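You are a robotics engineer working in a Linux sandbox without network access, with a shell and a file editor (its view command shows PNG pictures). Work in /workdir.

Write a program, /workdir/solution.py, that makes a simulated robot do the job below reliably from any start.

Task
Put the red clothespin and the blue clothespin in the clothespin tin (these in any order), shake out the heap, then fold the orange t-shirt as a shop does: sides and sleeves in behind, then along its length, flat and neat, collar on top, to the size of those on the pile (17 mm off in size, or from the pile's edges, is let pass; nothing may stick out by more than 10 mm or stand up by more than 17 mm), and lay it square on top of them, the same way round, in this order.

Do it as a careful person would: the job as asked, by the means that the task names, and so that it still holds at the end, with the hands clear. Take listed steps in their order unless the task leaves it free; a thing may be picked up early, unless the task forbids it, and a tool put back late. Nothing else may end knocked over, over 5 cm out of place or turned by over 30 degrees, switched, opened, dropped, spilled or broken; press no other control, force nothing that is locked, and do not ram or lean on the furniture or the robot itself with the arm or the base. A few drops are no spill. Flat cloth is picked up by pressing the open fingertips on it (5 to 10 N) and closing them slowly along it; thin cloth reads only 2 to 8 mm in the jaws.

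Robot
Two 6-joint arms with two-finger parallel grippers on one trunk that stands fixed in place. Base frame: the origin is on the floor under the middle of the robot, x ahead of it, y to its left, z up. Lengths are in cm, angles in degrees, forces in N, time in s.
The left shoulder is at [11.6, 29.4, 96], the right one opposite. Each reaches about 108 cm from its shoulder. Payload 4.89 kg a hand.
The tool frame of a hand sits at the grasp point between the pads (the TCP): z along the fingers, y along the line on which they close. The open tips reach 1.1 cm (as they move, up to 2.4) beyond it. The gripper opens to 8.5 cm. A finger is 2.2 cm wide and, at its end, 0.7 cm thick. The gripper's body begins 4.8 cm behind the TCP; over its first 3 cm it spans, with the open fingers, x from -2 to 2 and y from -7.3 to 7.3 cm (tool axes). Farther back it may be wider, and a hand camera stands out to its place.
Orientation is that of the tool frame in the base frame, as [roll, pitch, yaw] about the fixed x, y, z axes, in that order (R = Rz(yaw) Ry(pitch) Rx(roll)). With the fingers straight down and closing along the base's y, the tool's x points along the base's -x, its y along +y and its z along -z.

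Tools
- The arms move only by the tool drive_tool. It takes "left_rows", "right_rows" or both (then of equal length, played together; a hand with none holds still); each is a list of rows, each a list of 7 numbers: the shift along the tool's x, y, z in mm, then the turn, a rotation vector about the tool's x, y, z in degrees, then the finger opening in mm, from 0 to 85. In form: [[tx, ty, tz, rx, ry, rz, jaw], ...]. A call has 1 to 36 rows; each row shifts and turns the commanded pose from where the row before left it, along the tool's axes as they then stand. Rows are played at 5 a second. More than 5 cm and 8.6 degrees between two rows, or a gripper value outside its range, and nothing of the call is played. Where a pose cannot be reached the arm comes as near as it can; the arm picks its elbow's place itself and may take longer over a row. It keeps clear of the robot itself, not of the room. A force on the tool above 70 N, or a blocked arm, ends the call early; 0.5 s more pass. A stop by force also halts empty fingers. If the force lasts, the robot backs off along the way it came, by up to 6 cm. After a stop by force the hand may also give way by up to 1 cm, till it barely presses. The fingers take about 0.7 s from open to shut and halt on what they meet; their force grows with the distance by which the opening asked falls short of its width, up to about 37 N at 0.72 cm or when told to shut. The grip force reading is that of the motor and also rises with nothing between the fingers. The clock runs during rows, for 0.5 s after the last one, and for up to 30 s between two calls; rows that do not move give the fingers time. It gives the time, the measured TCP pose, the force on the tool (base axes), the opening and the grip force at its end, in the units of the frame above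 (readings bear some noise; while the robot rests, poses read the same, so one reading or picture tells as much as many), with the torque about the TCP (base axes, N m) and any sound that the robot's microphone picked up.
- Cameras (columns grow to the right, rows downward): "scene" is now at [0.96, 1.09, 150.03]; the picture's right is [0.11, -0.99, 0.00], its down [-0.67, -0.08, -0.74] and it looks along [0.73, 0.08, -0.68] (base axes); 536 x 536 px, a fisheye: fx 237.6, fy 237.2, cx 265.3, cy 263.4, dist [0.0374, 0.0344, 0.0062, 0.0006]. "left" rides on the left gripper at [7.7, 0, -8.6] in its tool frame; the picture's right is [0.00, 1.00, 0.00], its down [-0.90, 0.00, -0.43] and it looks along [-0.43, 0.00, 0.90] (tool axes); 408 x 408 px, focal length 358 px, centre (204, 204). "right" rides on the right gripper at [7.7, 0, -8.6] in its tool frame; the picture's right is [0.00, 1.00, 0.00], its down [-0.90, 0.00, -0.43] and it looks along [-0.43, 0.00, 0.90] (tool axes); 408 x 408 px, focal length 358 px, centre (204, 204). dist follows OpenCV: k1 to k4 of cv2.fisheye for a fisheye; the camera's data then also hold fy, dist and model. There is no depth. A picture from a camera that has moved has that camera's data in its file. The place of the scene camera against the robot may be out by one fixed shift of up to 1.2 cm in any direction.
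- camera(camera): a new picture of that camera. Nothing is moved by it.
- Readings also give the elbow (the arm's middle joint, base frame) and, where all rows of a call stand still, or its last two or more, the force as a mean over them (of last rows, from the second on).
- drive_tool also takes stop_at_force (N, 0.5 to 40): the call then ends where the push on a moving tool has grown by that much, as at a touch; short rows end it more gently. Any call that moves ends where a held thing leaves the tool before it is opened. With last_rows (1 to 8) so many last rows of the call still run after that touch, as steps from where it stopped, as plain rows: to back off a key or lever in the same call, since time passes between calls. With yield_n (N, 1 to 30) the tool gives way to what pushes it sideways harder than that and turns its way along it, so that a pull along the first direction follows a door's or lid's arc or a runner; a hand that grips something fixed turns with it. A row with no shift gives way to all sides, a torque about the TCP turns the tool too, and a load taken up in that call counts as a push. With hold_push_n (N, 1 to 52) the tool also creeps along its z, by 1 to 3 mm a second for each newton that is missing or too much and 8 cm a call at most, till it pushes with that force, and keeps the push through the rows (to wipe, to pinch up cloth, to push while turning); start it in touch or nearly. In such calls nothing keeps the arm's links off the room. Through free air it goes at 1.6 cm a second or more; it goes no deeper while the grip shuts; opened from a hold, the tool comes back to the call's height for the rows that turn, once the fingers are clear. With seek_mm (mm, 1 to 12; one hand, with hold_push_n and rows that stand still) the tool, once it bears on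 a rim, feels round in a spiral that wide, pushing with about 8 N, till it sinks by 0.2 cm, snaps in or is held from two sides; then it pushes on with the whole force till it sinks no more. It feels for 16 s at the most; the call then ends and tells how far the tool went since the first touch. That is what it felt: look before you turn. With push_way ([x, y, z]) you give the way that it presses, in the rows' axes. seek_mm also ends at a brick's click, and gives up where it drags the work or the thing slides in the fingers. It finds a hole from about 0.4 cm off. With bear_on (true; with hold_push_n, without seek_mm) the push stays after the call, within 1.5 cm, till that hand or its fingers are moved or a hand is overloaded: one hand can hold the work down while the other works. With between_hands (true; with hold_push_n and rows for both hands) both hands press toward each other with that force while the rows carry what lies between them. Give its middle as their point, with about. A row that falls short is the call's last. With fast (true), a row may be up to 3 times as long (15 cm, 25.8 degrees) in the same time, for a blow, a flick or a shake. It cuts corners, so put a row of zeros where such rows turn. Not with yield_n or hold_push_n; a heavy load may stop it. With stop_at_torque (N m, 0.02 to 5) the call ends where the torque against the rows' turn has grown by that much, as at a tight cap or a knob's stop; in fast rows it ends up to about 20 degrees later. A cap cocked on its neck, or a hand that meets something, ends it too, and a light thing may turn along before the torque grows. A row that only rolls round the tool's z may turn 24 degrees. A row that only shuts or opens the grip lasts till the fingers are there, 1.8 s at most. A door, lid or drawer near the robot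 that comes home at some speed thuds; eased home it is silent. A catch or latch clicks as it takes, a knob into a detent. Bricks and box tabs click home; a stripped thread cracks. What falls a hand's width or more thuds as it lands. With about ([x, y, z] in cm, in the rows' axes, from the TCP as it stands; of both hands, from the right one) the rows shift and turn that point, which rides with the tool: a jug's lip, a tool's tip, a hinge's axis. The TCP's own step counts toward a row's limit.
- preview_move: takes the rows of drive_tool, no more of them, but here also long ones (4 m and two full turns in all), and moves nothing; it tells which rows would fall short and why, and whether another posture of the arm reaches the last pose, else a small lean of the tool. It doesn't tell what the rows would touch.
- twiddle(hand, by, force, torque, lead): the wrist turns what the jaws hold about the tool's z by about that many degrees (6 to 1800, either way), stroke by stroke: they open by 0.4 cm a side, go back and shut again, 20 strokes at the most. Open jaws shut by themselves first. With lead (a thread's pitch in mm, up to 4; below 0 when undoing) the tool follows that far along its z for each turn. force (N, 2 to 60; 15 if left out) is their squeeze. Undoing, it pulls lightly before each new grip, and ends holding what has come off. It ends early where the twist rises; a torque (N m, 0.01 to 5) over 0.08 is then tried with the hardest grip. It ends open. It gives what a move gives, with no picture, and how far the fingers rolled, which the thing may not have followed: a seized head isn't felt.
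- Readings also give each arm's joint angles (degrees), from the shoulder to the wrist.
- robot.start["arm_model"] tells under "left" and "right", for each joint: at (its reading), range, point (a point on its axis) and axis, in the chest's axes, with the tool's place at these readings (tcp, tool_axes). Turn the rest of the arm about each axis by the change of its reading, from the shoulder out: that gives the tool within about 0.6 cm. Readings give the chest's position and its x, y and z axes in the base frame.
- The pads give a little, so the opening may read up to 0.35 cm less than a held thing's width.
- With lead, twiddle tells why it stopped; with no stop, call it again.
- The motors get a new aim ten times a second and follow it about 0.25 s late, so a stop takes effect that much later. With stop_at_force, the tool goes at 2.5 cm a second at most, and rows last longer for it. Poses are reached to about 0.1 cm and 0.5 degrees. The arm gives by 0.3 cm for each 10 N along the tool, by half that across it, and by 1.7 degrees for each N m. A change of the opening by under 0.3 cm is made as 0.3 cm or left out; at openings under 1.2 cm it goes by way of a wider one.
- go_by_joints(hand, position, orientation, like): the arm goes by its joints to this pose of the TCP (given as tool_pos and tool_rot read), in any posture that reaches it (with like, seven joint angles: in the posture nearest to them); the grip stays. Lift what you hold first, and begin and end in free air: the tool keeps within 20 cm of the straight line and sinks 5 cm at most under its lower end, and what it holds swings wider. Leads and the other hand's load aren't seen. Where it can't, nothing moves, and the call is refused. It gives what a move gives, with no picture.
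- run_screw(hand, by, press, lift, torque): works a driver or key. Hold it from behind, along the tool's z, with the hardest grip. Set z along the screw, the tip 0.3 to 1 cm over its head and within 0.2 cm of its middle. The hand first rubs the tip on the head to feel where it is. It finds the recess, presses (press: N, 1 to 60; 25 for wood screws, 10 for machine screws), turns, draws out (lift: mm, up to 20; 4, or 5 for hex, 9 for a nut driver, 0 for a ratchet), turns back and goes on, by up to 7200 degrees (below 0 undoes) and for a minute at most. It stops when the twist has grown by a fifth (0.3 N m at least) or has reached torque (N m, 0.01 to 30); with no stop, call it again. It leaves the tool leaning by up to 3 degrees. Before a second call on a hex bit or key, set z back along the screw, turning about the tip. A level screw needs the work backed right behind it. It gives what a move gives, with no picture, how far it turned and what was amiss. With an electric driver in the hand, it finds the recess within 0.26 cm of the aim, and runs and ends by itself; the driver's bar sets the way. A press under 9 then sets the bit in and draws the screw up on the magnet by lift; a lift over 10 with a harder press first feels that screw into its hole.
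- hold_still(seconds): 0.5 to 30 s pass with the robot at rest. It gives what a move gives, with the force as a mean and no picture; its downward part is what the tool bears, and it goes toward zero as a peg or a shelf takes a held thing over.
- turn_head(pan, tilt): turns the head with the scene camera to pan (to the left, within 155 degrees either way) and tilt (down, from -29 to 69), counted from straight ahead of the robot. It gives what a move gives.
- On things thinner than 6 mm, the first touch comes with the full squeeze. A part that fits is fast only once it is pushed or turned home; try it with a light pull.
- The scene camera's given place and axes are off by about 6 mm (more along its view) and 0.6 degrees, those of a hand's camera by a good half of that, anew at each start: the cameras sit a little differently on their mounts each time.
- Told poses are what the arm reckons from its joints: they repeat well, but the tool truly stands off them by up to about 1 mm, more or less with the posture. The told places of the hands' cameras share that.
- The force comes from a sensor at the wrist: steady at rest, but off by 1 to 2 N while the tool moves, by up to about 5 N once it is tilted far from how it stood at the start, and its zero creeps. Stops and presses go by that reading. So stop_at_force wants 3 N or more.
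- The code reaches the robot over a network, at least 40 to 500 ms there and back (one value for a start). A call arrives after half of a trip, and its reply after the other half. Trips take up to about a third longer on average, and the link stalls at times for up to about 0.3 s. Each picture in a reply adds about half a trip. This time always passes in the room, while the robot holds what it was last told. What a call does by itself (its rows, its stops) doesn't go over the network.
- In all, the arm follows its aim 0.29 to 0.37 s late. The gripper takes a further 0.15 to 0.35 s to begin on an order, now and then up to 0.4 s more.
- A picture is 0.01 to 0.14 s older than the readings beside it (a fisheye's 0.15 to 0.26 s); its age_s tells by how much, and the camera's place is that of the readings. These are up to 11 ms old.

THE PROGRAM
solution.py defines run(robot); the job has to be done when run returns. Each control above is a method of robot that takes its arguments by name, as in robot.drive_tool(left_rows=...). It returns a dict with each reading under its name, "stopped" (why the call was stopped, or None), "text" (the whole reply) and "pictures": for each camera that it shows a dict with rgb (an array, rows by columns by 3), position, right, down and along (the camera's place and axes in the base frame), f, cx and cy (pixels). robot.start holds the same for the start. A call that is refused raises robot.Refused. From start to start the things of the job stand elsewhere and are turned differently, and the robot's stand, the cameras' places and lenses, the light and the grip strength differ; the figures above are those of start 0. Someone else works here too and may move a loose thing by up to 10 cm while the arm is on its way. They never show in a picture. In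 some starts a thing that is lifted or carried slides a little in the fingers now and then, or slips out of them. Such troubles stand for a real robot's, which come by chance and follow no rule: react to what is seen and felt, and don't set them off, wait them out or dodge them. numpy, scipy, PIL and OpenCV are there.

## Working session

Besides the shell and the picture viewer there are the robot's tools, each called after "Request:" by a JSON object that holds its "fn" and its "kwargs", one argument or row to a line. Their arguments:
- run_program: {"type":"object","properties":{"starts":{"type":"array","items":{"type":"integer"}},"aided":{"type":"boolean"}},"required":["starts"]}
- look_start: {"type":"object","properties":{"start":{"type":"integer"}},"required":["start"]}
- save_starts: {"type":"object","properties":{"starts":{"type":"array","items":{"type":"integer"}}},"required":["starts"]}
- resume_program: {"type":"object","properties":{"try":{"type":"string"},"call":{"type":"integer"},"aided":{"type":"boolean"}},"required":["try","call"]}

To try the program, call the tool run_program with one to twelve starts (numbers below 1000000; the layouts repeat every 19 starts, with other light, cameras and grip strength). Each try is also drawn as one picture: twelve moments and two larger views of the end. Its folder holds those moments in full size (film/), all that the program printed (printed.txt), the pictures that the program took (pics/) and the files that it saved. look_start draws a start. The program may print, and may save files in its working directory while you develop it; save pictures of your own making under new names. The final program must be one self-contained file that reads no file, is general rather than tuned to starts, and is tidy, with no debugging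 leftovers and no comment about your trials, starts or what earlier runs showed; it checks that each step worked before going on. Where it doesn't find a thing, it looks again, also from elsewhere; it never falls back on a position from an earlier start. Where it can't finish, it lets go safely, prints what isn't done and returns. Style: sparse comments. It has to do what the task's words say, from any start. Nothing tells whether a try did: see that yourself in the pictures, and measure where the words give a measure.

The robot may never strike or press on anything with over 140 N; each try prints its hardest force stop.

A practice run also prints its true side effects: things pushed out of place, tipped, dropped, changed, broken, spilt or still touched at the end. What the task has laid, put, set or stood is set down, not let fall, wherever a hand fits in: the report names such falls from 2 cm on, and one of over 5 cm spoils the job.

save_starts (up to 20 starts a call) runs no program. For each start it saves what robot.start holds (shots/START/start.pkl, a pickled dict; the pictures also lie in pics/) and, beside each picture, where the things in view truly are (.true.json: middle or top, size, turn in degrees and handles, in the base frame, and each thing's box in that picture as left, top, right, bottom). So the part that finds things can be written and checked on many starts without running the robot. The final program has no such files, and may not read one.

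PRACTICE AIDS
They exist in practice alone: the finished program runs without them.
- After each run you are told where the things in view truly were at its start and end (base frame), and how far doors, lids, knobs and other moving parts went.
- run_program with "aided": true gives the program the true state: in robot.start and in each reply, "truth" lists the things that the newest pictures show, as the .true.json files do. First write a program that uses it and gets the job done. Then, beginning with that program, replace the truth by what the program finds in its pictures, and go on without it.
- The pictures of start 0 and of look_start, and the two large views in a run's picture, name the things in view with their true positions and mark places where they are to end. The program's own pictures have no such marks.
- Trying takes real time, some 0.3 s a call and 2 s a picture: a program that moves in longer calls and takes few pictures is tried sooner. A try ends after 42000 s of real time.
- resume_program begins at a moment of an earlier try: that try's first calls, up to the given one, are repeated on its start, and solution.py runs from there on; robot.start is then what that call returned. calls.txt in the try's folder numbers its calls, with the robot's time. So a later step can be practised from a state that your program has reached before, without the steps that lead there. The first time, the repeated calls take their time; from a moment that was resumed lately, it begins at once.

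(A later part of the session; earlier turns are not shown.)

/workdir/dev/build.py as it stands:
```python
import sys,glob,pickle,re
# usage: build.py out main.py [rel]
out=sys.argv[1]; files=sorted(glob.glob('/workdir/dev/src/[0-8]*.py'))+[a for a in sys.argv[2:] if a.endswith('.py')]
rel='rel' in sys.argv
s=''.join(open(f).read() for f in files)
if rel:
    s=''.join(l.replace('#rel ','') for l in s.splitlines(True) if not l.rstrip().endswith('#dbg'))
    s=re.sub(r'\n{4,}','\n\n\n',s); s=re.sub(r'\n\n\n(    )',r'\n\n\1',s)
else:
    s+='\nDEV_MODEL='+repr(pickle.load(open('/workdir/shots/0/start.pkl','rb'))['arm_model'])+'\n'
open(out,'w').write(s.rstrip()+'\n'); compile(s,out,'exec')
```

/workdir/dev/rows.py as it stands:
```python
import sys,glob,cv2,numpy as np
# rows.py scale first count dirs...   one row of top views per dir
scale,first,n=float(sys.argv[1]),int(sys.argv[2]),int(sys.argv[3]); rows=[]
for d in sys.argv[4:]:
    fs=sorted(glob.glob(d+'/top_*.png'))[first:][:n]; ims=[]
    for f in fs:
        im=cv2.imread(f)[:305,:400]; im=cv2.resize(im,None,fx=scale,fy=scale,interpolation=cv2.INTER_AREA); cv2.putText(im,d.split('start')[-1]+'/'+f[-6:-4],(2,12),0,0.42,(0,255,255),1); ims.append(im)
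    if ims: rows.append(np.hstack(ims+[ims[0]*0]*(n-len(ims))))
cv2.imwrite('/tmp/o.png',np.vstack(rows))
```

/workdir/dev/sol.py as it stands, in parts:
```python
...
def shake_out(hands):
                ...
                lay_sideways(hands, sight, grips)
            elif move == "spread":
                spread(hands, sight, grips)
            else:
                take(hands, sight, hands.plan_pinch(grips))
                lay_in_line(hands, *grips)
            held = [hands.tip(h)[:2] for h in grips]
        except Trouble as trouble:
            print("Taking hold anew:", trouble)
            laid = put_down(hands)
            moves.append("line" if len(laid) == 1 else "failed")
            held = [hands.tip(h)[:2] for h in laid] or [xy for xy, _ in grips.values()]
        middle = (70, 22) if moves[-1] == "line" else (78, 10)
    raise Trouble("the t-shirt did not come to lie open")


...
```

```bash
cd /workdir/dev; for k in 0 1 2 3 4 5; do echo "== $k"; grep -h "SIGHT.* \(line\|spread\|side\)$\|SPAN\|anew\|GRAB\|ready\|CROSSED\|MISSED" /tmp/m/start$k/log.txt | sed 's/SIGHT [0-9]* \([0-9]*\) [TF][a-z]* /| \1 /; s/SPAN \([0-9]*\..\).*/(\1)/; s/Taking hold anew: /X/; s/GRAB //; s/, /,/g' | tr '\n' ' ' | cut -c1-900; echo; done; python3 rows.py 0.42 2 10 /tmp/m/start{0,1,2,3,4,5}
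```

```text
== 0
| 250 line left [[7,17],[-16,25],[-16,3]] | 224 line left [[0,42]] | 381 spread left [[1,38]] right [[-12,0]] (37.1) | 417 spread left [[-13,38]] right [[-16,1]] (34.7) | 685 line left [[16,23]] | 329 spread left [[21,25]] right [[-16,3],[-12,0]] (37.2) | 769 spread left [[12,40]] right [[-24,28]] (31.3) | 925 spread left [[17,24]] right [[-15,1]] (35.8) | 738 line left [[-17,34]] | 471 spread left [[-20,35],[-15,35]] right [[13,1]] (43.4) | 673 spread left [[7,42]] right [[16,3]] (37.6) | 403 line left [[20,30]] 

== 1
| 236 line left [[0,2],[10,13]] | 346 line left [[-25,31]] | 411 spread left [[-25,31]] right [[19,25],[21,31]] (38.8) | 772 side left [[-16,3]] right [[13,0]] (27.0)    ready? [73.3 -8.6 80.9] neck 13.1 body 0.83 3.28 sleeve -2.0 False | 1093 side left [[-13,39]] right [[18,29]] (28.5)    ready? [76.  -7.2 84.1] neck 12.3 body 0.57 2.06 sleeve -3.1 False | 1027 spread left [[-13,0]] right [[13,1]] (26.2) | 976 side CROSSED -180 left [[16,3]] right [[14,29]] (25.6) | 922 side CROSSED -162 left [[-19,33]] right [[9,18]] (25.5) | 555 spread left [[-19,33],[-14,31]] right [[13,0],[15,6]] (37.8) | 479 line left [[-13,0]] | 392 spread left [[-15,1]] right [[23,33],[15,35]] (42.4) | 566 spread left [[-12,0],[-16,4]] right [[7,42]] (41.3) 

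== 2
| 233 line left [[-3,19]] | 239 line left [[-13,1]] | 447 spread left [[-16,0],[-10,1]] right [[23,33],[23,27]] (40.3) | 649 spread left [[-22,29]] right [[4,41]] (28.4) | 824 side left [[-23,33]] right [[8,41],[4,42]] (26.2) | 1006 side left [[-24,32]] right [[-15,0]] (26.7)    ready? [ 77.8 -12.8  98.7] neck 11.4 body 0.94 5.02 sleeve -1.3 False | 1029 side left [[-19,36],[-24,32]] right [[-16,3],[-11,6]] (25.7)    ready? [ 78.8 -13.9  98.4] neck 12.0 body 0.79 4.25 sleeve -2.4 False | 1018 side left [[-24,32]] right [[-16,3]] (24.1)    ready? [ 77.3 -15.2  97.6] neck 11.5 body 0.60 3.58 sleeve -1.2 False | 1047 spread left [[17,37]] right [[-1,0]] (34.4) | 844 side left [[-24,32]] right [[-16,10]] (23.6) | 1065 side left [[-24,32]] right [[-16,11]] (21.2) | 1026 spread left [[-10,41]] right [[16,6],[13,1]] (40.2) 

== 3
| 241 line left [[8,0]] | 479 line left [[-20,31]] | 345 spread left [[-22,34],[-16,33],[-23,27]] right [[16,1]] (39.3) | 511 spread left [[8,39]] right [[11,3],[16,4]] (31.0) | 537 line left [[-16,19]] | 289 line left [[-1,0]] | 360 spread left [[16,11],[4,2],[-1,0]] right [[-7,42]] (36.9) | 382 line left [[25,29]] | 351 spread left [[24,32]] right [[-23,33],[-18,29]] (40.1) | 395 line left [[7,10]] | 306 spread left [[1,5],[3,0]] right [[-22,30]] (33.7) | 790 side CROSSED 106 right [[3,2],[15,0],[10,3]] left [[24,32]] (28.8) 

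== 4
| 269 line left [[8,38],[16,15]] | 291 line left [[-7,2],[-8,7]] | 342 line left [[10,36]] | 351 spread left [[10,33],[14,36],[10,41]] right [[-9,0],[-15,1]] (37.2) | 467 spread left [[-18,34]] right [[-9,0],[-16,3]] (30.4) | 497 line left [[21,27]] | 344 spread left [[23,27]] right [[-16,6],[-10,0]] (39.4) | 542 spread left [[23,27],[23,33]] right [[-24,28]] (42.6) | 751 line left [[16,3]] | 403 spread left [[12,0]] right [[-22,29]] (44.6) | 661 spread left [[24,32]] right [[-24,32]] (43.0) | 907 side left [[-15,0]] right [[-24,32]] (27.9) 

== 5
| 202 line left [[14,29]] | 455 line left [[-15,1]] | 480 spread left [[-16,3]] right [[24,32],[20,28]] (41.4) | 828 side CROSSED 110 right [[-16,3]] left [[-24,32]] (26.3) | 1123 side left [[-23,30]] right [[-16,3],[-16,8]] (24.8) | 1101 side left [[-23,33]] right [[-16,4],[-16,10]] (22.3)    ready? [ 76.2 -13.1 101.4] neck 10.9 body 0.35 2.17 sleeve -5.9 False | 978 side left [[9,38]] right [[16,0]] (33.1) | 990 spread left [[-5,43]] right [[-2,1]] (39.0)    ready? [ 78.4 -10.8  88.4] neck 11.7 body 5.85 16.79 sleeve -13.8 False | 695 spread left [[6,39]] right [[16,4],[12,0]] (34.2) | 947 spread left [[-14,37]] right [[-4,1]] (36.0)    ready? [ 77.  -10.7  87.7] neck 9.3 body 3.96 14.08 sleeve -10.2 True | 855 side left [[-16,38],[-11,40]] right [[-8,12]] (24.0) | 903 side left [[25,31]] right [[13,0],[16,6]] (24.3) 
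```

View /tmp/o.png

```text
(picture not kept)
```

```bash
cd /workdir/dev; wc -l src/*.py e6.py sim.py; cat src/00_core.py
```

```text
  402 src/00_core.py
   52 src/05_calib.py
  137 src/10_pins.py
  160 src/20_sight.py
  187 src/30_hands.py
  284 src/40_unfold.py
  143 src/50_fold.py
  145 src/60_stack.py
   63 e6.py
   18 sim.py
 1591 total
import contextlib
import copy
import itertools

import cv2
import numpy as np
from scipy import ndimage, optimize, spatial, stats
from scipy.spatial.transform import Rotation
import time, pickle  #dbg
T0 = time.time()  #dbg
V = {}  #dbg

HANDS = ("left", "right")
OTHER = {"left": "right", "right": "left"}
SIDE = {"left": 1.0, "right": -1.0}
TABLE_Z = 74.0
TABLE = (58.0, 126.0, -59.0, 59.0)
TIP = 2.4
GIVE = 0.03
UP = np.array([0.0, 0.0, 1.0])


class Trouble(Exception):
    """A step could not be carried out."""


def unit(v):
    v = np.asarray(v, float)
    return v / (np.linalg.norm(v, axis=-1, keepdims=True) + 1e-12)


def heading(v):
    return float(np.degrees(np.arctan2(v[1], v[0])))


def way(angle):
    return np.array([np.cos(np.radians(angle)), np.sin(np.radians(angle))])


def wrap(angle, period=360.0):
    return (angle + period / 2) % period - period / 2


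def above(xy, height=0.0):
    return np.array([xy[0], xy[1], TABLE_Z + height])


def turn(axis, angle):
    return Rotation.from_rotvec(unit(axis) * np.radians(angle)).as_matrix()


def fingers_down(yaw=0.0, lean=0.0, toward=None):
    """Tool axes; at yaw 0 the jaws close along y. The tips lean toward the given heading."""
    x, y = way(yaw if toward is None else toward)
    return turn([y, -x, 0], lean) @ turn(UP, yaw) @ np.diag([-1.0, 1.0, -1.0])


def attitude(rot):
    """Lean (a level rotation vector) and yaw of tool axes, in degrees."""
    lean = unit(np.cross(-UP, rot[:, 2])) * np.arccos(np.clip(-rot[2, 2], -1, 1))
    upright = Rotation.from_rotvec(-lean).as_matrix() @ rot
    return np.array([*np.degrees(lean[:2]), wrap(heading(-upright[:, 0]) + 10) - 10])


def blend(first, second, share):
    """Tool axes in between; the yaw never passes through half a turn, where the wrist ends."""
    x, y, yaw = (1 - share) * attitude(first) + share * attitude(second)
    return Rotation.from_rotvec([x, y, 0], degrees=True).as_matrix() @ fingers_down(yaw)


def angle_between(first, second):
    return np.degrees(np.arccos(np.clip((np.trace(first.T @ second) - 1) / 2, -1, 1)))


class Arm:
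    """Kinematics of one arm, from the robot's own model."""

    def __init__(self, model, chest):
        self.used = [i for i, axis in enumerate(model["axis"]) if np.any(axis)]
        self.zero = np.radians(np.array(model["at"])[self.used])
        self.limits = np.radians(np.array(model["range"])[self.used])
        self.points = np.array(model["point"])[self.used] + chest
        self.axes = unit(np.array(model["axis"])[self.used])
        self.tcp = np.array(model["tcp"]) + chest
        self.tool = Rotation.from_matrix(np.array(model["tool_axes"]).T).as_matrix()
        self.foot, self.yaw = self.points[0, :2], attitude(self.tool)[2]

    def forward(self, q):
        rot, shift, points, axes = np.eye(3), np.zeros(3), [], []
        steps = Rotation.from_rotvec(self.axes * (q - self.zero)[:, None]).as_matrix()
        for point, axis, step in zip(self.points, self.axes, steps):
            points.append(rot @ point + shift)
            axes.append(rot @ axis)
            shift = shift + rot @ (point - step @ point)
            rot = rot @ step
        return rot @ self.tcp + shift, rot @ self.tool, np.array(points), np.array(axes)

    def solve(self, tcp, rot):
        q = self.zero + np.r_[np.zeros(5), 0.7 * self.axes[5, 2] * np.radians(attitude(rot)[2] - self.yaw)]
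        for _ in range(40):
            here, axes_now, points, axes = self.forward(q)
            miss = np.r_[tcp - here, 30 * Rotation.from_matrix(rot @ axes_now.T).as_rotvec()]
            if np.abs(miss).max() < 0.05:
                return q
            jac = np.vstack([np.cross(axes, here - points).T, 30 * axes.T])
            step = np.linalg.solve(jac.T @ jac + np.eye(6), jac.T @ miss)
            q = np.clip(q + step * min(1.0, 0.35 / np.abs(step).max()), *self.limits.T)
        return None

    def balls(self, tip, rot):
        """Spheres (x, y, z, radius) that cover the arm at this pose; None if it is out of reach or meets the table."""
        q = self.solve(tip - TIP * rot[:, 2], rot)
        if q is None or q[2] < np.radians(14):
            return None
        tcp, _, (_, shoulder, elbow, wrist, bend, flange), axes = self.forward(q)
        along = rot[:, 2]
        upper = elbow + axes[1] * ((shoulder - elbow) @ axes[1])
        links = ((shoulder, upper, 6), (upper, elbow, 6.5), (elbow, wrist, 4.8), (wrist, bend, 6),
                 (bend + 0.3 * (bend - flange), flange, 6), (flange - 4 * along, tcp - 9 * along, 5),
                 (tcp - 9 * along, tcp + rot @ [7.7, 0, -9.5], 3.2), (tcp + rot @ [0, -4, -6], tcp + rot @ [0, 4, -6], 2.5),
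                 (tcp - 5 * along, tcp, 2.5))
        shares = np.linspace(0, 1, 9)[:, None]
        balls = np.vstack([np.c_[start + shares * (end - start), np.full(9, radius)] for start, end, radius in links])
        x, _, z, radius = balls[:-18].T
        return None if np.any((z - radius < TABLE_Z + 0.5) & (x + radius > TABLE[0])) else balls

    def reaches(self, tip, rot):
        return self.balls(tip, rot) is not None


def gap(first, second):
    """Clearance between two sets of spheres."""
    if first is None or second is None:
        return -np.inf
    return (np.linalg.norm(first[:, None, :3] - second[:, :3], axis=-1) - first[:, 3:] - second[:, 3]).min()


class Picture:
    """One camera picture with its geometry."""

    def __init__(self, data, tool=None, opening=None):
        self.rgb = np.ascontiguousarray(data["rgb"], np.uint8)
        self.place = np.array(data["position"], float)
        self.axes = np.array([data["right"], data["down"], data["along"]], float).T
        self.focal = np.array([data["f"], data.get("fy", data["f"])], float)
        self.centre = np.array([data["cx"], data["cy"]], float) - 0.5
        self.dist = data["dist"] if data.get("model") == "fisheye" else None
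        self.clear = np.ones(self.rgb.shape[:2], np.uint8)
        if tool is not None:
            self.hide_fingers(*tool, opening)

    def hide_fingers(self, tip, rot, opening):
        end, gap = 0.3 - 1.3 * (opening / 8.5) ** 2.8, opening / 2
        pad = ((1.4, gap - 0.4, end), (1.4, gap + 1.2, end), (1.4, gap - 0.4, -6), (1.7, gap + 2.0, end - 3), (1.9, gap + 2.2, -6))
        knuckle = ((2.2, gap + 1.0, end - 4), (2.2, gap + 3.0, end - 4), (2.2, gap + 5.0, -6.2), (2.2, gap + 1.0, -6.2))
        for side in (1, -1):
            for part in (pad, knuckle):
                corners = np.array([(x * half, side * y, z) for x in (1, -1) for half, y, z in part])
                hull = cv2.convexHull(self.project(tip + corners @ rot.T).astype(np.int32))
                cv2.fillConvexPoly(self.clear, hull, 0)

    def project(self, points):
        local = (np.asarray(points, float) - self.place) @ self.axes
        flat, depth = local[..., :2], local[..., 2:]
        if self.dist is None:
            return self.centre + self.focal * flat / np.maximum(depth, 0.5)
        radius = np.linalg.norm(flat, axis=-1, keepdims=True) + 1e-9
        angle = np.arctan2(radius, depth)
        bent = angle * (1 + sum(k * angle ** (2 * i + 2) for i, k in enumerate(self.dist)))
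        return self.centre + self.focal * flat * bent / radius

    def rays(self, pixels):
        flat = (np.asarray(pixels, float) - self.centre) / self.focal
        if self.dist is None:
            return unit(np.concatenate([flat, np.ones_like(flat[..., :1])], -1)) @ self.axes.T
        bent = np.linalg.norm(flat, axis=-1, keepdims=True) + 1e-9
        angle = bent.copy()
        for _ in range(12):
            angle = bent / (1 + sum(k * angle ** (2 * i + 2) for i, k in enumerate(self.dist)))
        return np.concatenate([flat / bent * np.sin(angle), np.cos(angle)], -1) @ self.axes.T

    def on_plane(self, pixels, height=0.0):
        rays = self.rays(pixels)
        return (self.place + rays * (TABLE_Z + height - self.place[2]) / rays[..., 2:])[..., :2]


class Grid:
    """A map of the table seen from above: rows run along -x, columns along -y."""

    def __init__(self, box=TABLE, cell=0.2):
        self.corner, self.cell = np.array([box[1], box[3]], float), cell
        self.shape = (int((box[1] - box[0]) / cell), int((box[3] - box[2]) / cell))
        self.xy = self.place(np.stack(np.indices(self.shape), -1))

    def place(self, cells):
        return self.corner - np.asarray(cells, float) * self.cell

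    def cells(self, xy):
        return (self.corner - np.asarray(xy, float)) / self.cell

    def read(self, layer, xy):
        return ndimage.map_coordinates(layer, np.moveaxis(self.cells(np.atleast_2d(xy)), -1, 0), order=1, mode="nearest")

    def view(self, picture, height=0.0):
        """The picture laid on a level plane, and where it shows that plane."""
        points = np.dstack([self.xy, np.full(self.shape, TABLE_Z + height)])
        u, v = np.moveaxis(picture.project(points).astype(np.float32), -1, 0)
        rgb = cv2.remap(picture.rgb.astype(np.float32), u, v, cv2.INTER_LINEAR, borderMode=cv2.BORDER_REPLICATE)
        return rgb, cv2.remap(picture.clear, u, v, cv2.INTER_NEAREST) > 0


def tints(rgb):
    """Redness and blueness (log ratios to green), and brightness."""
    logs = np.log(np.asarray(rgb, np.float32) + 4)
    return logs[..., 0] - logs[..., 1], logs[..., 2] - logs[..., 1], np.max(rgb, -1)


def blobs(mask, least=1):
    count, labels, stats, _ = cv2.connectedComponentsWithStats(mask.astype(np.uint8))
    order = sorted(range(1, count), key=lambda i: -stats[i, cv2.CC_STAT_AREA])
    return [labels == i for i in order if stats[i, cv2.CC_STAT_AREA] >= least]


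def disc(radius):
    return cv2.getStructuringElement(cv2.MORPH_ELLIPSE, (2 * int(radius) + 1,) * 2)


def morph(mask, operation, radius):
    return cv2.morphologyEx(mask.astype(np.uint8), operation, disc(radius)) > 0


class Rig:
    """Moves the hands by fingertip poses in the base frame, and takes pictures."""

    def __init__(self, robot):
        self.robot, self.now = robot, robot.start
        chest = np.array(self.now["chest position"], float)
        model = self.now.get("arm_model") or DEV_MODEL  #dbg
        self.arms = {h: Arm(model[h], chest) for h in HANDS}  #dbg
        #rel self.arms = {h: Arm(self.now["arm_model"][h], chest) for h in HANDS}
        self.jaw = {h: min(85.0, 10 * self.width(h)) for h in HANDS}
        self.mount = {h: np.zeros(6) for h in HANDS}
        self.shots, self.truth = 0, {}  #dbg
        for h in HANDS:  #dbg
            if self.now[h + "_finger_force"] > 8: self.jaw[h] = 0.0  #dbg

    def pose(self, hand):
        rot = Rotation.from_euler("xyz", self.now[hand + "_tool_rot"], degrees=True).as_matrix()
        return np.array(self.now[hand + "_tool_pos"], float) + TIP * rot[:, 2], rot

    def tip(self, hand):
        return self.pose(hand)[0]

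    def width(self, hand):
        return float(self.now[hand + "_grip_width"])

    def force(self, hand):
        return np.array(self.now[hand + "_contact_force"], float)

    def holds(self, hand):
        return self.jaw[hand] < 4 and self.width(hand) > 0.05

    def give(self, hand):
        """How far the commanded pose lies beyond a hand that presses on the table."""
        push = self.force(hand)[2]
        pressing = push > 2 and self.tip(hand)[2] < TABLE_Z + 8
        return -UP * min(push * GIVE, 0.45) * pressing

    def play(self, tracks, **options):
        """Plays one (tip, axes, jaw) per row and hand; tells why it stopped, if it did."""
        for first in range(0, len(next(iter(tracks.values()))), 36):
            rows = {}
            for hand, track in tracks.items():
                tip, rot = self.pose(hand)
                tip = tip + self.give(hand)
                rows[hand + "_rows"] = []
                for new_tip, new_rot, jaw in track[first:first + 36]:
                    shift = rot.T @ (new_tip - tip - TIP * (new_rot[:, 2] - rot[:, 2]))
                    twist = Rotation.from_matrix(rot.T @ new_rot).as_rotvec(degrees=True)
                    rows[hand + "_rows"].append([float(v) for v in (*10 * shift, *twist, np.clip(jaw, 0, 85))])
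                    tip, rot, self.jaw[hand] = new_tip, new_rot, jaw
            self.now = self.robot.drive_tool(**rows, **options)
            for hand in tracks: self.say("  drive%d %s" % (len(rows[hand + "_rows"]), options or ""), hand)  #dbg
            if self.now["stopped"]: print("  stopped:", self.now["stopped"])  #dbg
            extra = [l for l in self.now["text"].split("\n") if l and not l.startswith(("t:", "left_", "right_", "left joints", "right joints", "chest", "head", "truth", "stopped"))]  #dbg
            if extra: print("  text:", extra)  #dbg
            if self.now["stopped"] or "out of reach" in self.now["text"]:
                return self.now["stopped"] or "out of reach"
        return None

    def tracks(self, routes, step=4.5, swing=8.3, start=None):
        """Rows through the waypoints (tip, axes, jaw) of each hand; None keeps a value."""
        last = {h: (*(start[h] if start else self.pose(h)), self.jaw[h]) for h in routes}
        tracks = {h: [] for h in routes}
        for k in range(max(len(route) for route in routes.values())):
            goal, count = {}, 1
            for hand, route in routes.items():
                given = [*(route[k] if k < len(route) else ()), None, None, None]
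                goal[hand] = [old if new is None else np.array(new, float) for old, new in zip(last[hand], given)]
                change = attitude(goal[hand][1]) - attitude(last[hand][1])
                length = np.linalg.norm(goal[hand][0] - last[hand][0]) + TIP * np.radians(np.linalg.norm(change[:2]))
                count = max(count, int(np.ceil(max(length / step, np.linalg.norm(change) / swing))))
            while True:
                shares = np.linspace(0, 1, count + 1)
                rots = {h: [blend(last[h][1], goal[h][1], u) for u in shares] for h in routes}
                if all(angle_between(a, b) <= swing for h in routes for a, b in zip(rots[h], rots[h][1:])):
                    break
                count += 1
            for hand in routes:
                tip, (new_tip, _, jaw) = last[hand][0], goal[hand]
                tracks[hand] += [(tip + u * (new_tip - tip), rot, float(jaw)) for u, rot in zip(shares[1:], rots[hand][1:])]
            last = goal
        return tracks

    def clear(self, routes, start=None, margin=3.0):
        """Whether the arms can follow the routes and keep off each other. Arms not in start don't count."""
        poses = dict(start or {h: self.pose(h) for h in HANDS})
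        balls = {h: self.arms[h].balls(*pose) for h, pose in poses.items()}
        if len(balls) == 2 and not start:
            margin = min(margin, max(gap(*balls.values()), 0.5) - 0.5)
        tracks = self.tracks(routes, 7, 18, poses)
        for row in reversed(list(zip(*tracks.values()))):
            balls.update({h: self.arms[h].balls(tip, rot) for h, (tip, rot, _) in zip(tracks, row)})
            if any(balls[h] is None for h in tracks):
                return False
            if len(balls) == 2 and all(b is not None for b in balls.values()) and gap(*balls.values()) < margin:
                return False
        return True

    def rest(self, hand):
        return above((56, 44 * SIDE[hand]), 30), fingers_down(attitude(self.pose(hand)[1])[2])

    def lifted(self, hand, tip, rot):
        """A waypoint over a pose at the table, drawn in if the arm is at full stretch."""
        inward = unit(self.arms[hand].foot - tip[:2])
        places = [above(tip[:2] + back * inward, 8) for back in (0, 1, 2, 4, 7)]
        return next((place for place in places if self.arms[hand].reaches(place + [0.5, 0, 1], rot)), places[-1]), rot

    def travel(self, goals):
        """Brings empty hands to their goals through free air; a hand without one makes way if need be."""
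        rise = {h: [self.lifted(h, *self.pose(h))] for h in HANDS if self.tip(h)[2] < TABLE_Z + 6.5}
        rest = {h: self.rest(h) for h in HANDS}
        plans = [{h: [goals[h]] for h in goals}, {h: [goals.get(h, rest[h])] for h in HANDS}]
        plans.append({h: [(tip + np.r_[9 * unit(self.arms[h].foot - tip[:2]), 0], *more), goals[h]] for h, (tip, *more) in goals.items()})
        for first in HANDS:
            plans.append({h: [goals.get(h, rest[h])] if h == first else [(), goals.get(h, ())] for h in HANDS})
            plans.append({h: [rest[h]] * (1 if h == first else 2) + [goals.get(h, ())] for h in HANDS})
        for margin in (7.0, 2.5):
            for plan in plans:
                routes = {h: rise.get(h, [()] * bool(rise)) + plan.get(h, []) for h in HANDS if h in plan or h in rise}
                if self.clear(routes, margin=margin):
                    stopped = self.move(routes)
                    if stopped:
                        raise Trouble(stopped)
                    return
        raise Trouble("no clear way for the arms")

    def move(self, routes, step=4.5, swing=8.3, **options):
        return self.play(self.tracks(routes, step, swing), **options)

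    def go(self, hand, tip=None, rot=None, jaw=None, **options):
        return self.move({hand: [(tip, rot, jaw)]}, **options)

    def set_jaws(self, hands, openings, **options):
        rows = [[0.0] * 6 + [float(jaw)] for jaw in openings]
        self.now = self.robot.drive_tool(**{h + "_rows": rows for h in hands}, **options)
        self.jaw.update({h: float(openings[-1]) for h in hands})
        for hand in hands: self.say("  jaws %s %s" % (list(openings), options or ""), hand)  #dbg
        if self.now["stopped"]: print("  stopped:", self.now["stopped"])  #dbg

    def look(self, camera):
        reply = self.robot.camera(camera=camera)
        data = reply["pictures"][camera]
        self.keep(camera, reply)  #dbg
        if camera == "scene":
            return Picture(data)
        picture = remounted(Picture(data), self.mount[camera])
        picture.hide_fingers(*self.pose(camera), self.width(camera))
        return picture

    def keep(self, camera, reply):  #dbg
        things = reply.get("truth") or []  #dbg
        things = things.get("things") if isinstance(things, dict) else things  #dbg
        fresh = {t["name"]: t for t in things}  #dbg
        self.truth.update(fresh)  #dbg
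        if "mesh" in fresh: self.shots += 1; return  #dbg
        with open("shot_%03d_%s.pkl" % (self.shots, camera), "wb") as f:  #dbg
            pickle.dump({"camera": camera, "data": reply["pictures"][camera], "truth": fresh, "mount": dict(self.mount), "now": {k: v for k, v in self.now.items() if k not in ("pictures", "arm_model")}}, f)  #dbg
        t = fresh.get("orange t-shirt")  #dbg
        print("  shot", self.shots, camera, t and (t["own_corners"], t["neck"], t["lies_open"], t["top_z"]))  #dbg
        self.shots += 1  #dbg

    def say(self, tag, hand):  #dbg
        print("[%.1f|%.0f]" % (self.now["t"], time.time() - T0), tag, hand, self.tip(hand).round(2).tolist(), self.now[hand + "_tool_rot"], "F", self.now[hand + "_contact_force"], "w", self.width(hand), self.now[hand + "_finger_force"], flush=True)  #dbg


def remounted(picture, error):
    """The picture with its camera shifted and turned, in the camera's own axes."""
    moved = copy.copy(picture)
    moved.place = picture.place + picture.axes @ error[:3]
    moved.axes = picture.axes @ Rotation.from_rotvec(error[3:]).as_matrix()
    return moved
```

```bash
cd /workdir/dev; cat src/30_hands.py
```

```text
MAX_YAW = 150.0
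PINCH_FORCE = 5.5
STRETCH = 2.0
LEAN_STEPS = sorted((10.0 * np.array(step) for step in itertools.product(range(-9, 10), repeat=2)), key=np.linalg.norm)


def heel(rot):
    """From the lowest edge of the fingertips to their middle."""
    return 1.1 * rot[:, 0] * np.clip(rot[2, 0] / 0.15, -1, 1)


def yaw_of(rot):
    return attitude(rot)[2]


def lean_of(rot):
    """The way in which the tips lean, as long as the lean in degrees."""
    return unit(rot[:2, 2]) * np.degrees(np.arccos(np.clip(-rot[2, 2], -1, 1)))


class Hands(Rig):
    """What the hands can do with cloth."""

    def leaning(self, hand, tip, yaw, least=0):
        """A waypoint at this yaw that leans outward just enough to reach the place."""
        arm = self.arms[hand]
        for lean in range(least, 76, 5):
            rot = fingers_down(np.clip(yaw, -MAX_YAW + 15, MAX_YAW - 15), lean, heading(tip[:2] - arm.foot))
            if arm.reaches(tip + [1.5, 0, 1], rot):
                break
        return tip, rot

    def survey(self, middle=(78, 10), height=46, level=0.3):
        """The shirt as both hand cameras see it, from either side."""
        x = min(middle[0], 70 + 0.7 * (46 - height))
        y = np.clip(middle[1], -10, 22)
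        self.travel({h: (*self.leaning(h, above((x, y + SIDE[h] * max(0.45 * height, 15)), height), -90 * SIDE[h]), 85) for h in HANDS})
        sight = Sight([self.look(h) for h in HANDS], level)
        show(self, sight)  #dbg
        return sight

    def pinch_poses(self, hand, xy, closing, yaw=0.0, care=0.6):
        """Poses with both fingertips level on the place, each with its cost.

        The best is upright, near the given yaw, and closes along the given heading; `care` weighs that last wish.
        """
        arm, choices = self.arms[hand], []
        out = xy - arm.foot
        for off in range(-180, 180, 15):
            turned = wrap(closing - 90 + off + 10) - 10
            for lean in range(-48, 49, 8):
                if abs(turned) <= (MAX_YAW if care < 1 else 182) and np.linalg.norm(out) < 94 + 0.45 * lean * (way(turned) @ unit(out)):
                    cost = 0.7 * abs(lean) + care * abs(wrap(off, 180)) + 0.3 * max(abs(turned - yaw) - 45, 0)
                    choices.append((cost, turned, lean))
        for cost, turned, lean in sorted(choices):
            rot = fingers_down(turned, lean)
            tip = above(xy) + heel(rot)
            balls = arm.balls(tip, rot)
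            if balls is not None and arm.reaches(tip + 7 * UP, rot):
                yield cost, (tip, rot), balls

    def pinch_plans(self, grips):
        """Poses for the grips at which the arms keep off each other, best first."""
        choices = [list(itertools.islice(self.pinch_poses(h, *grip), 60 if len(grips) > 1 else 1)) for h, grip in grips.items()]
        for chosen in sorted(itertools.product(*choices), key=lambda pair: sum(c[0] for c in pair)):
            if len(chosen) == 1 or gap(chosen[0][2], chosen[1][2]) > 4:
                yield {h: c[1] for h, c in zip(grips, chosen)}

    def plan_pinch(self, grips):
        return next(self.pinch_plans(grips), None)

    def leans(self, hand, tip, yaw, wanted):
        """Poses at a place that the arm reaches, the nearest to the wanted lean of the tips first."""
        arm = self.arms[hand]
        for off in LEAN_STEPS:
            lean = np.linalg.norm(wanted + off)
            rot = fingers_down(yaw, lean, heading(wanted + off)) if lean < 67 else None
            if rot is not None and np.linalg.norm(tip[:2] - 26 * rot[:2, 2] - arm.foot) < 95:
                balls = arm.balls(tip, rot)
                if balls is not None and arm.reaches(tip + [0.4, 0, 1], rot):
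                    yield off @ off, (tip, rot), balls

    def plan_pair(self, wishes):
        """Poses of both hands as near to their wishes (place, yaw, lean) as the arms allow, or None."""
        for count in (2, 25):
            choices = [list(itertools.islice(self.leans(h, *wishes[h]), count)) for h in HANDS]
            for left, right in sorted(itertools.product(*choices), key=lambda pair: pair[0][0] + pair[1][0]):
                if gap(left[2], right[2]) > 4.5:
                    return {"left": left[1], "right": right[1]}
        return None

    def plan_route(self, poses, wishes):
        """Clear routes from the poses through a row of wishes for each hand, or None."""
        routes = {h: [] for h in HANDS}
        for pair in zip(wishes["left"], wishes["right"]):
            found = self.plan_pair(dict(zip(HANDS, pair)))
            if found is None:
                return None
            for hand in HANDS:
                routes[hand].append(found[hand])
        return routes if self.clear(routes, poses, 2.5) else None

    def pressed(self, hand, force):
        """Where to command a hand that touches the table so that it presses with this force."""
        return self.tip(hand) + self.give(hand) + UP * np.clip((self.force(hand)[2] - force) * GIVE, -0.35, 0.6)

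    def stroke(self, places, openings, still=(0, 0), thickness=0, lifts=(), **options):
        """Runs the jaws through the openings, one a row; the finger that lies toward `still` stays in place.

        The slight sway keeps the rows from waiting for the fingers.
        """
        tracks = {}
        for hand, tip in places.items():
            rot = self.pose(hand)[1]
            follow = np.r_[rot[:2, 1] * np.clip(2 * rot[:2, 1] @ still, -1, 1), -abs(rot[2, 1])] / 20
            before = np.maximum([self.jaw[hand], *openings], thickness)
            track = [(tip + 0.04 * (-1) ** i * rot[:, 0] + (before[0] - before[i]) * follow, rot, jaw) for i, jaw in enumerate(openings)]
            tracks[hand] = track + [(track[-1][0] + lift * UP, rot, V.get("lifted", openings[-1])) for lift in lifts]
        self.play(tracks, **options)

    def hover(self, poses, opening):
        """Brings the hands over their places; a hand that has none, and holds nothing, makes way."""
        goals = {h: (*self.lifted(h, *pose), opening) for h, pose in poses.items()}
        if not any(self.holds(h) for h in HANDS):
            self.travel({h: goals.get(h, self.rest(h)) for h in HANDS})
        elif self.move({h: [goal] for h, goal in goals.items()}):
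            raise Trouble("the arms are in each other's way")

    def close_on_cloth(self, hands, opening, **how):
        openings = [*np.arange(opening, 12, -5.5), *V.get("shut", (0, 0, 0))]
        self.stroke({h: self.pressed(h, PINCH_FORCE) for h in hands}, openings, **how, **V.get("how", {}))

    def pinch(self, poses, opening, deeper, **how):
        """Presses the open fingertips on the cloth and closes them along it; a hand that stays empty tries deeper in."""
        self.hover(poses, opening)
        for heights in ((4.2,), (3, 3, 3), (3, 3, 3)):
            self.move({h: [(tip + z * UP, rot, opening) for z in (*heights, 1.5, 0.4, 0)] for h, (tip, rot) in poses.items()})
            if V.get("peek"): [self.look(h) for h in poses]  #dbg
            self.close_on_cloth(poses, opening, **how)
            if V.get("peek"): [self.look(h) for h in poses]  #dbg
            poses = {h: (tip + np.r_[deeper[h], 0], rot) for h, (tip, rot) in poses.items() if not self.holds(h)}
            for key in ("shut", "how", "lifted"): V.pop(key, None)  #dbg
            if not poses:
                return
            print("MISSED", list(poses))  #dbg
            opening += 4
        raise Trouble("the cloth is not in the fingers")

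    def let_go(self, hands, smooth=False):
        """Opens the fingers; done on the cloth, that smooths out the pinch."""
        if smooth:
            self.move({h: [(above(self.tip(h), heel(self.pose(h)[1])[2] + 0.1),)] for h in hands}, step=0.6)
            self.stroke({h: self.pressed(h, 3) for h in hands}, (0, 14, 22, 30, 30))
        else:
            self.stroke({h: self.tip(h) for h in hands}, (26, 26))

    def carry(self, routes, **options):
        """Moves what the hands hold, and makes sure that they still do."""
        stopped = self.move(routes, **options)
        if not all(self.holds(h) for h in routes):
            raise Trouble("the cloth slipped from the fingers")
        if stopped and "stop_at_force" not in options:
            raise Trouble(stopped)

    def pull_taut(self):
        """Draws the hands apart until the cloth is straight between them; gives their distance."""
        line = self.tip("left") - self.tip("right")
        room = (56 - np.linalg.norm(line)) / 2
        self.carry({h: [(self.tip(h) + SIDE[h] * room * unit(line),)] for h in HANDS}, step=0.5, stop_at_force=3)
        return np.linalg.norm(self.tip("left") - self.tip("right")) - STRETCH

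    def shake(self, places):
        swings = [np.array([-3.0, 0, -2.0]) * k for k in (0, 2, 2, 0, 0, 2, 2, 0, 0)]
        self.play({h: [(tip + swing, self.pose(h)[1], 0) for swing in swings] for h, tip in places.items()}, fast=True)
        if not all(self.holds(h) for h in places):
            raise Trouble("the cloth slipped from the fingers")


def show(rig, sight, pose=None, marks=(), text=""):  #dbg
    im = np.clip(sight.rgb, 0, 255).astype(np.uint8); px = lambda xy: np.round(sight.grid.cells(np.asarray(xy)[..., :2])[..., ::-1]).astype(np.int32)  #dbg
    if pose is not None:  #dbg
        for p, d in zip(px(placed(SEAM, pose)), sight.misfit(pose)[0]): cv2.circle(im, tuple(map(int, p)), 1, (0, 255, 0) if d < 1 else (255, 0, 255), -1)  #dbg
    for xy, closing, *_ in marks: cv2.polylines(im, [px([xy + 1.4 * way(closing), xy - 1.4 * way(closing)])], 0, (0, 255, 255), 2)  #dbg
    cv2.putText(im, "%.0fs A%.0f %s" % (rig.now["t"], sight.area, text), (130, 75), 0, 0.55, (255, 255, 0), 1)  #dbg
    cv2.imwrite("top_%03d.png" % rig.shots, im[55:, 20:420, ::-1] if sight.middle[1] > -8 else im[55:, 190:, ::-1]); print("SIGHT", rig.shots, round(sight.area), sight.whole, text, flush=True)  #dbg
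```

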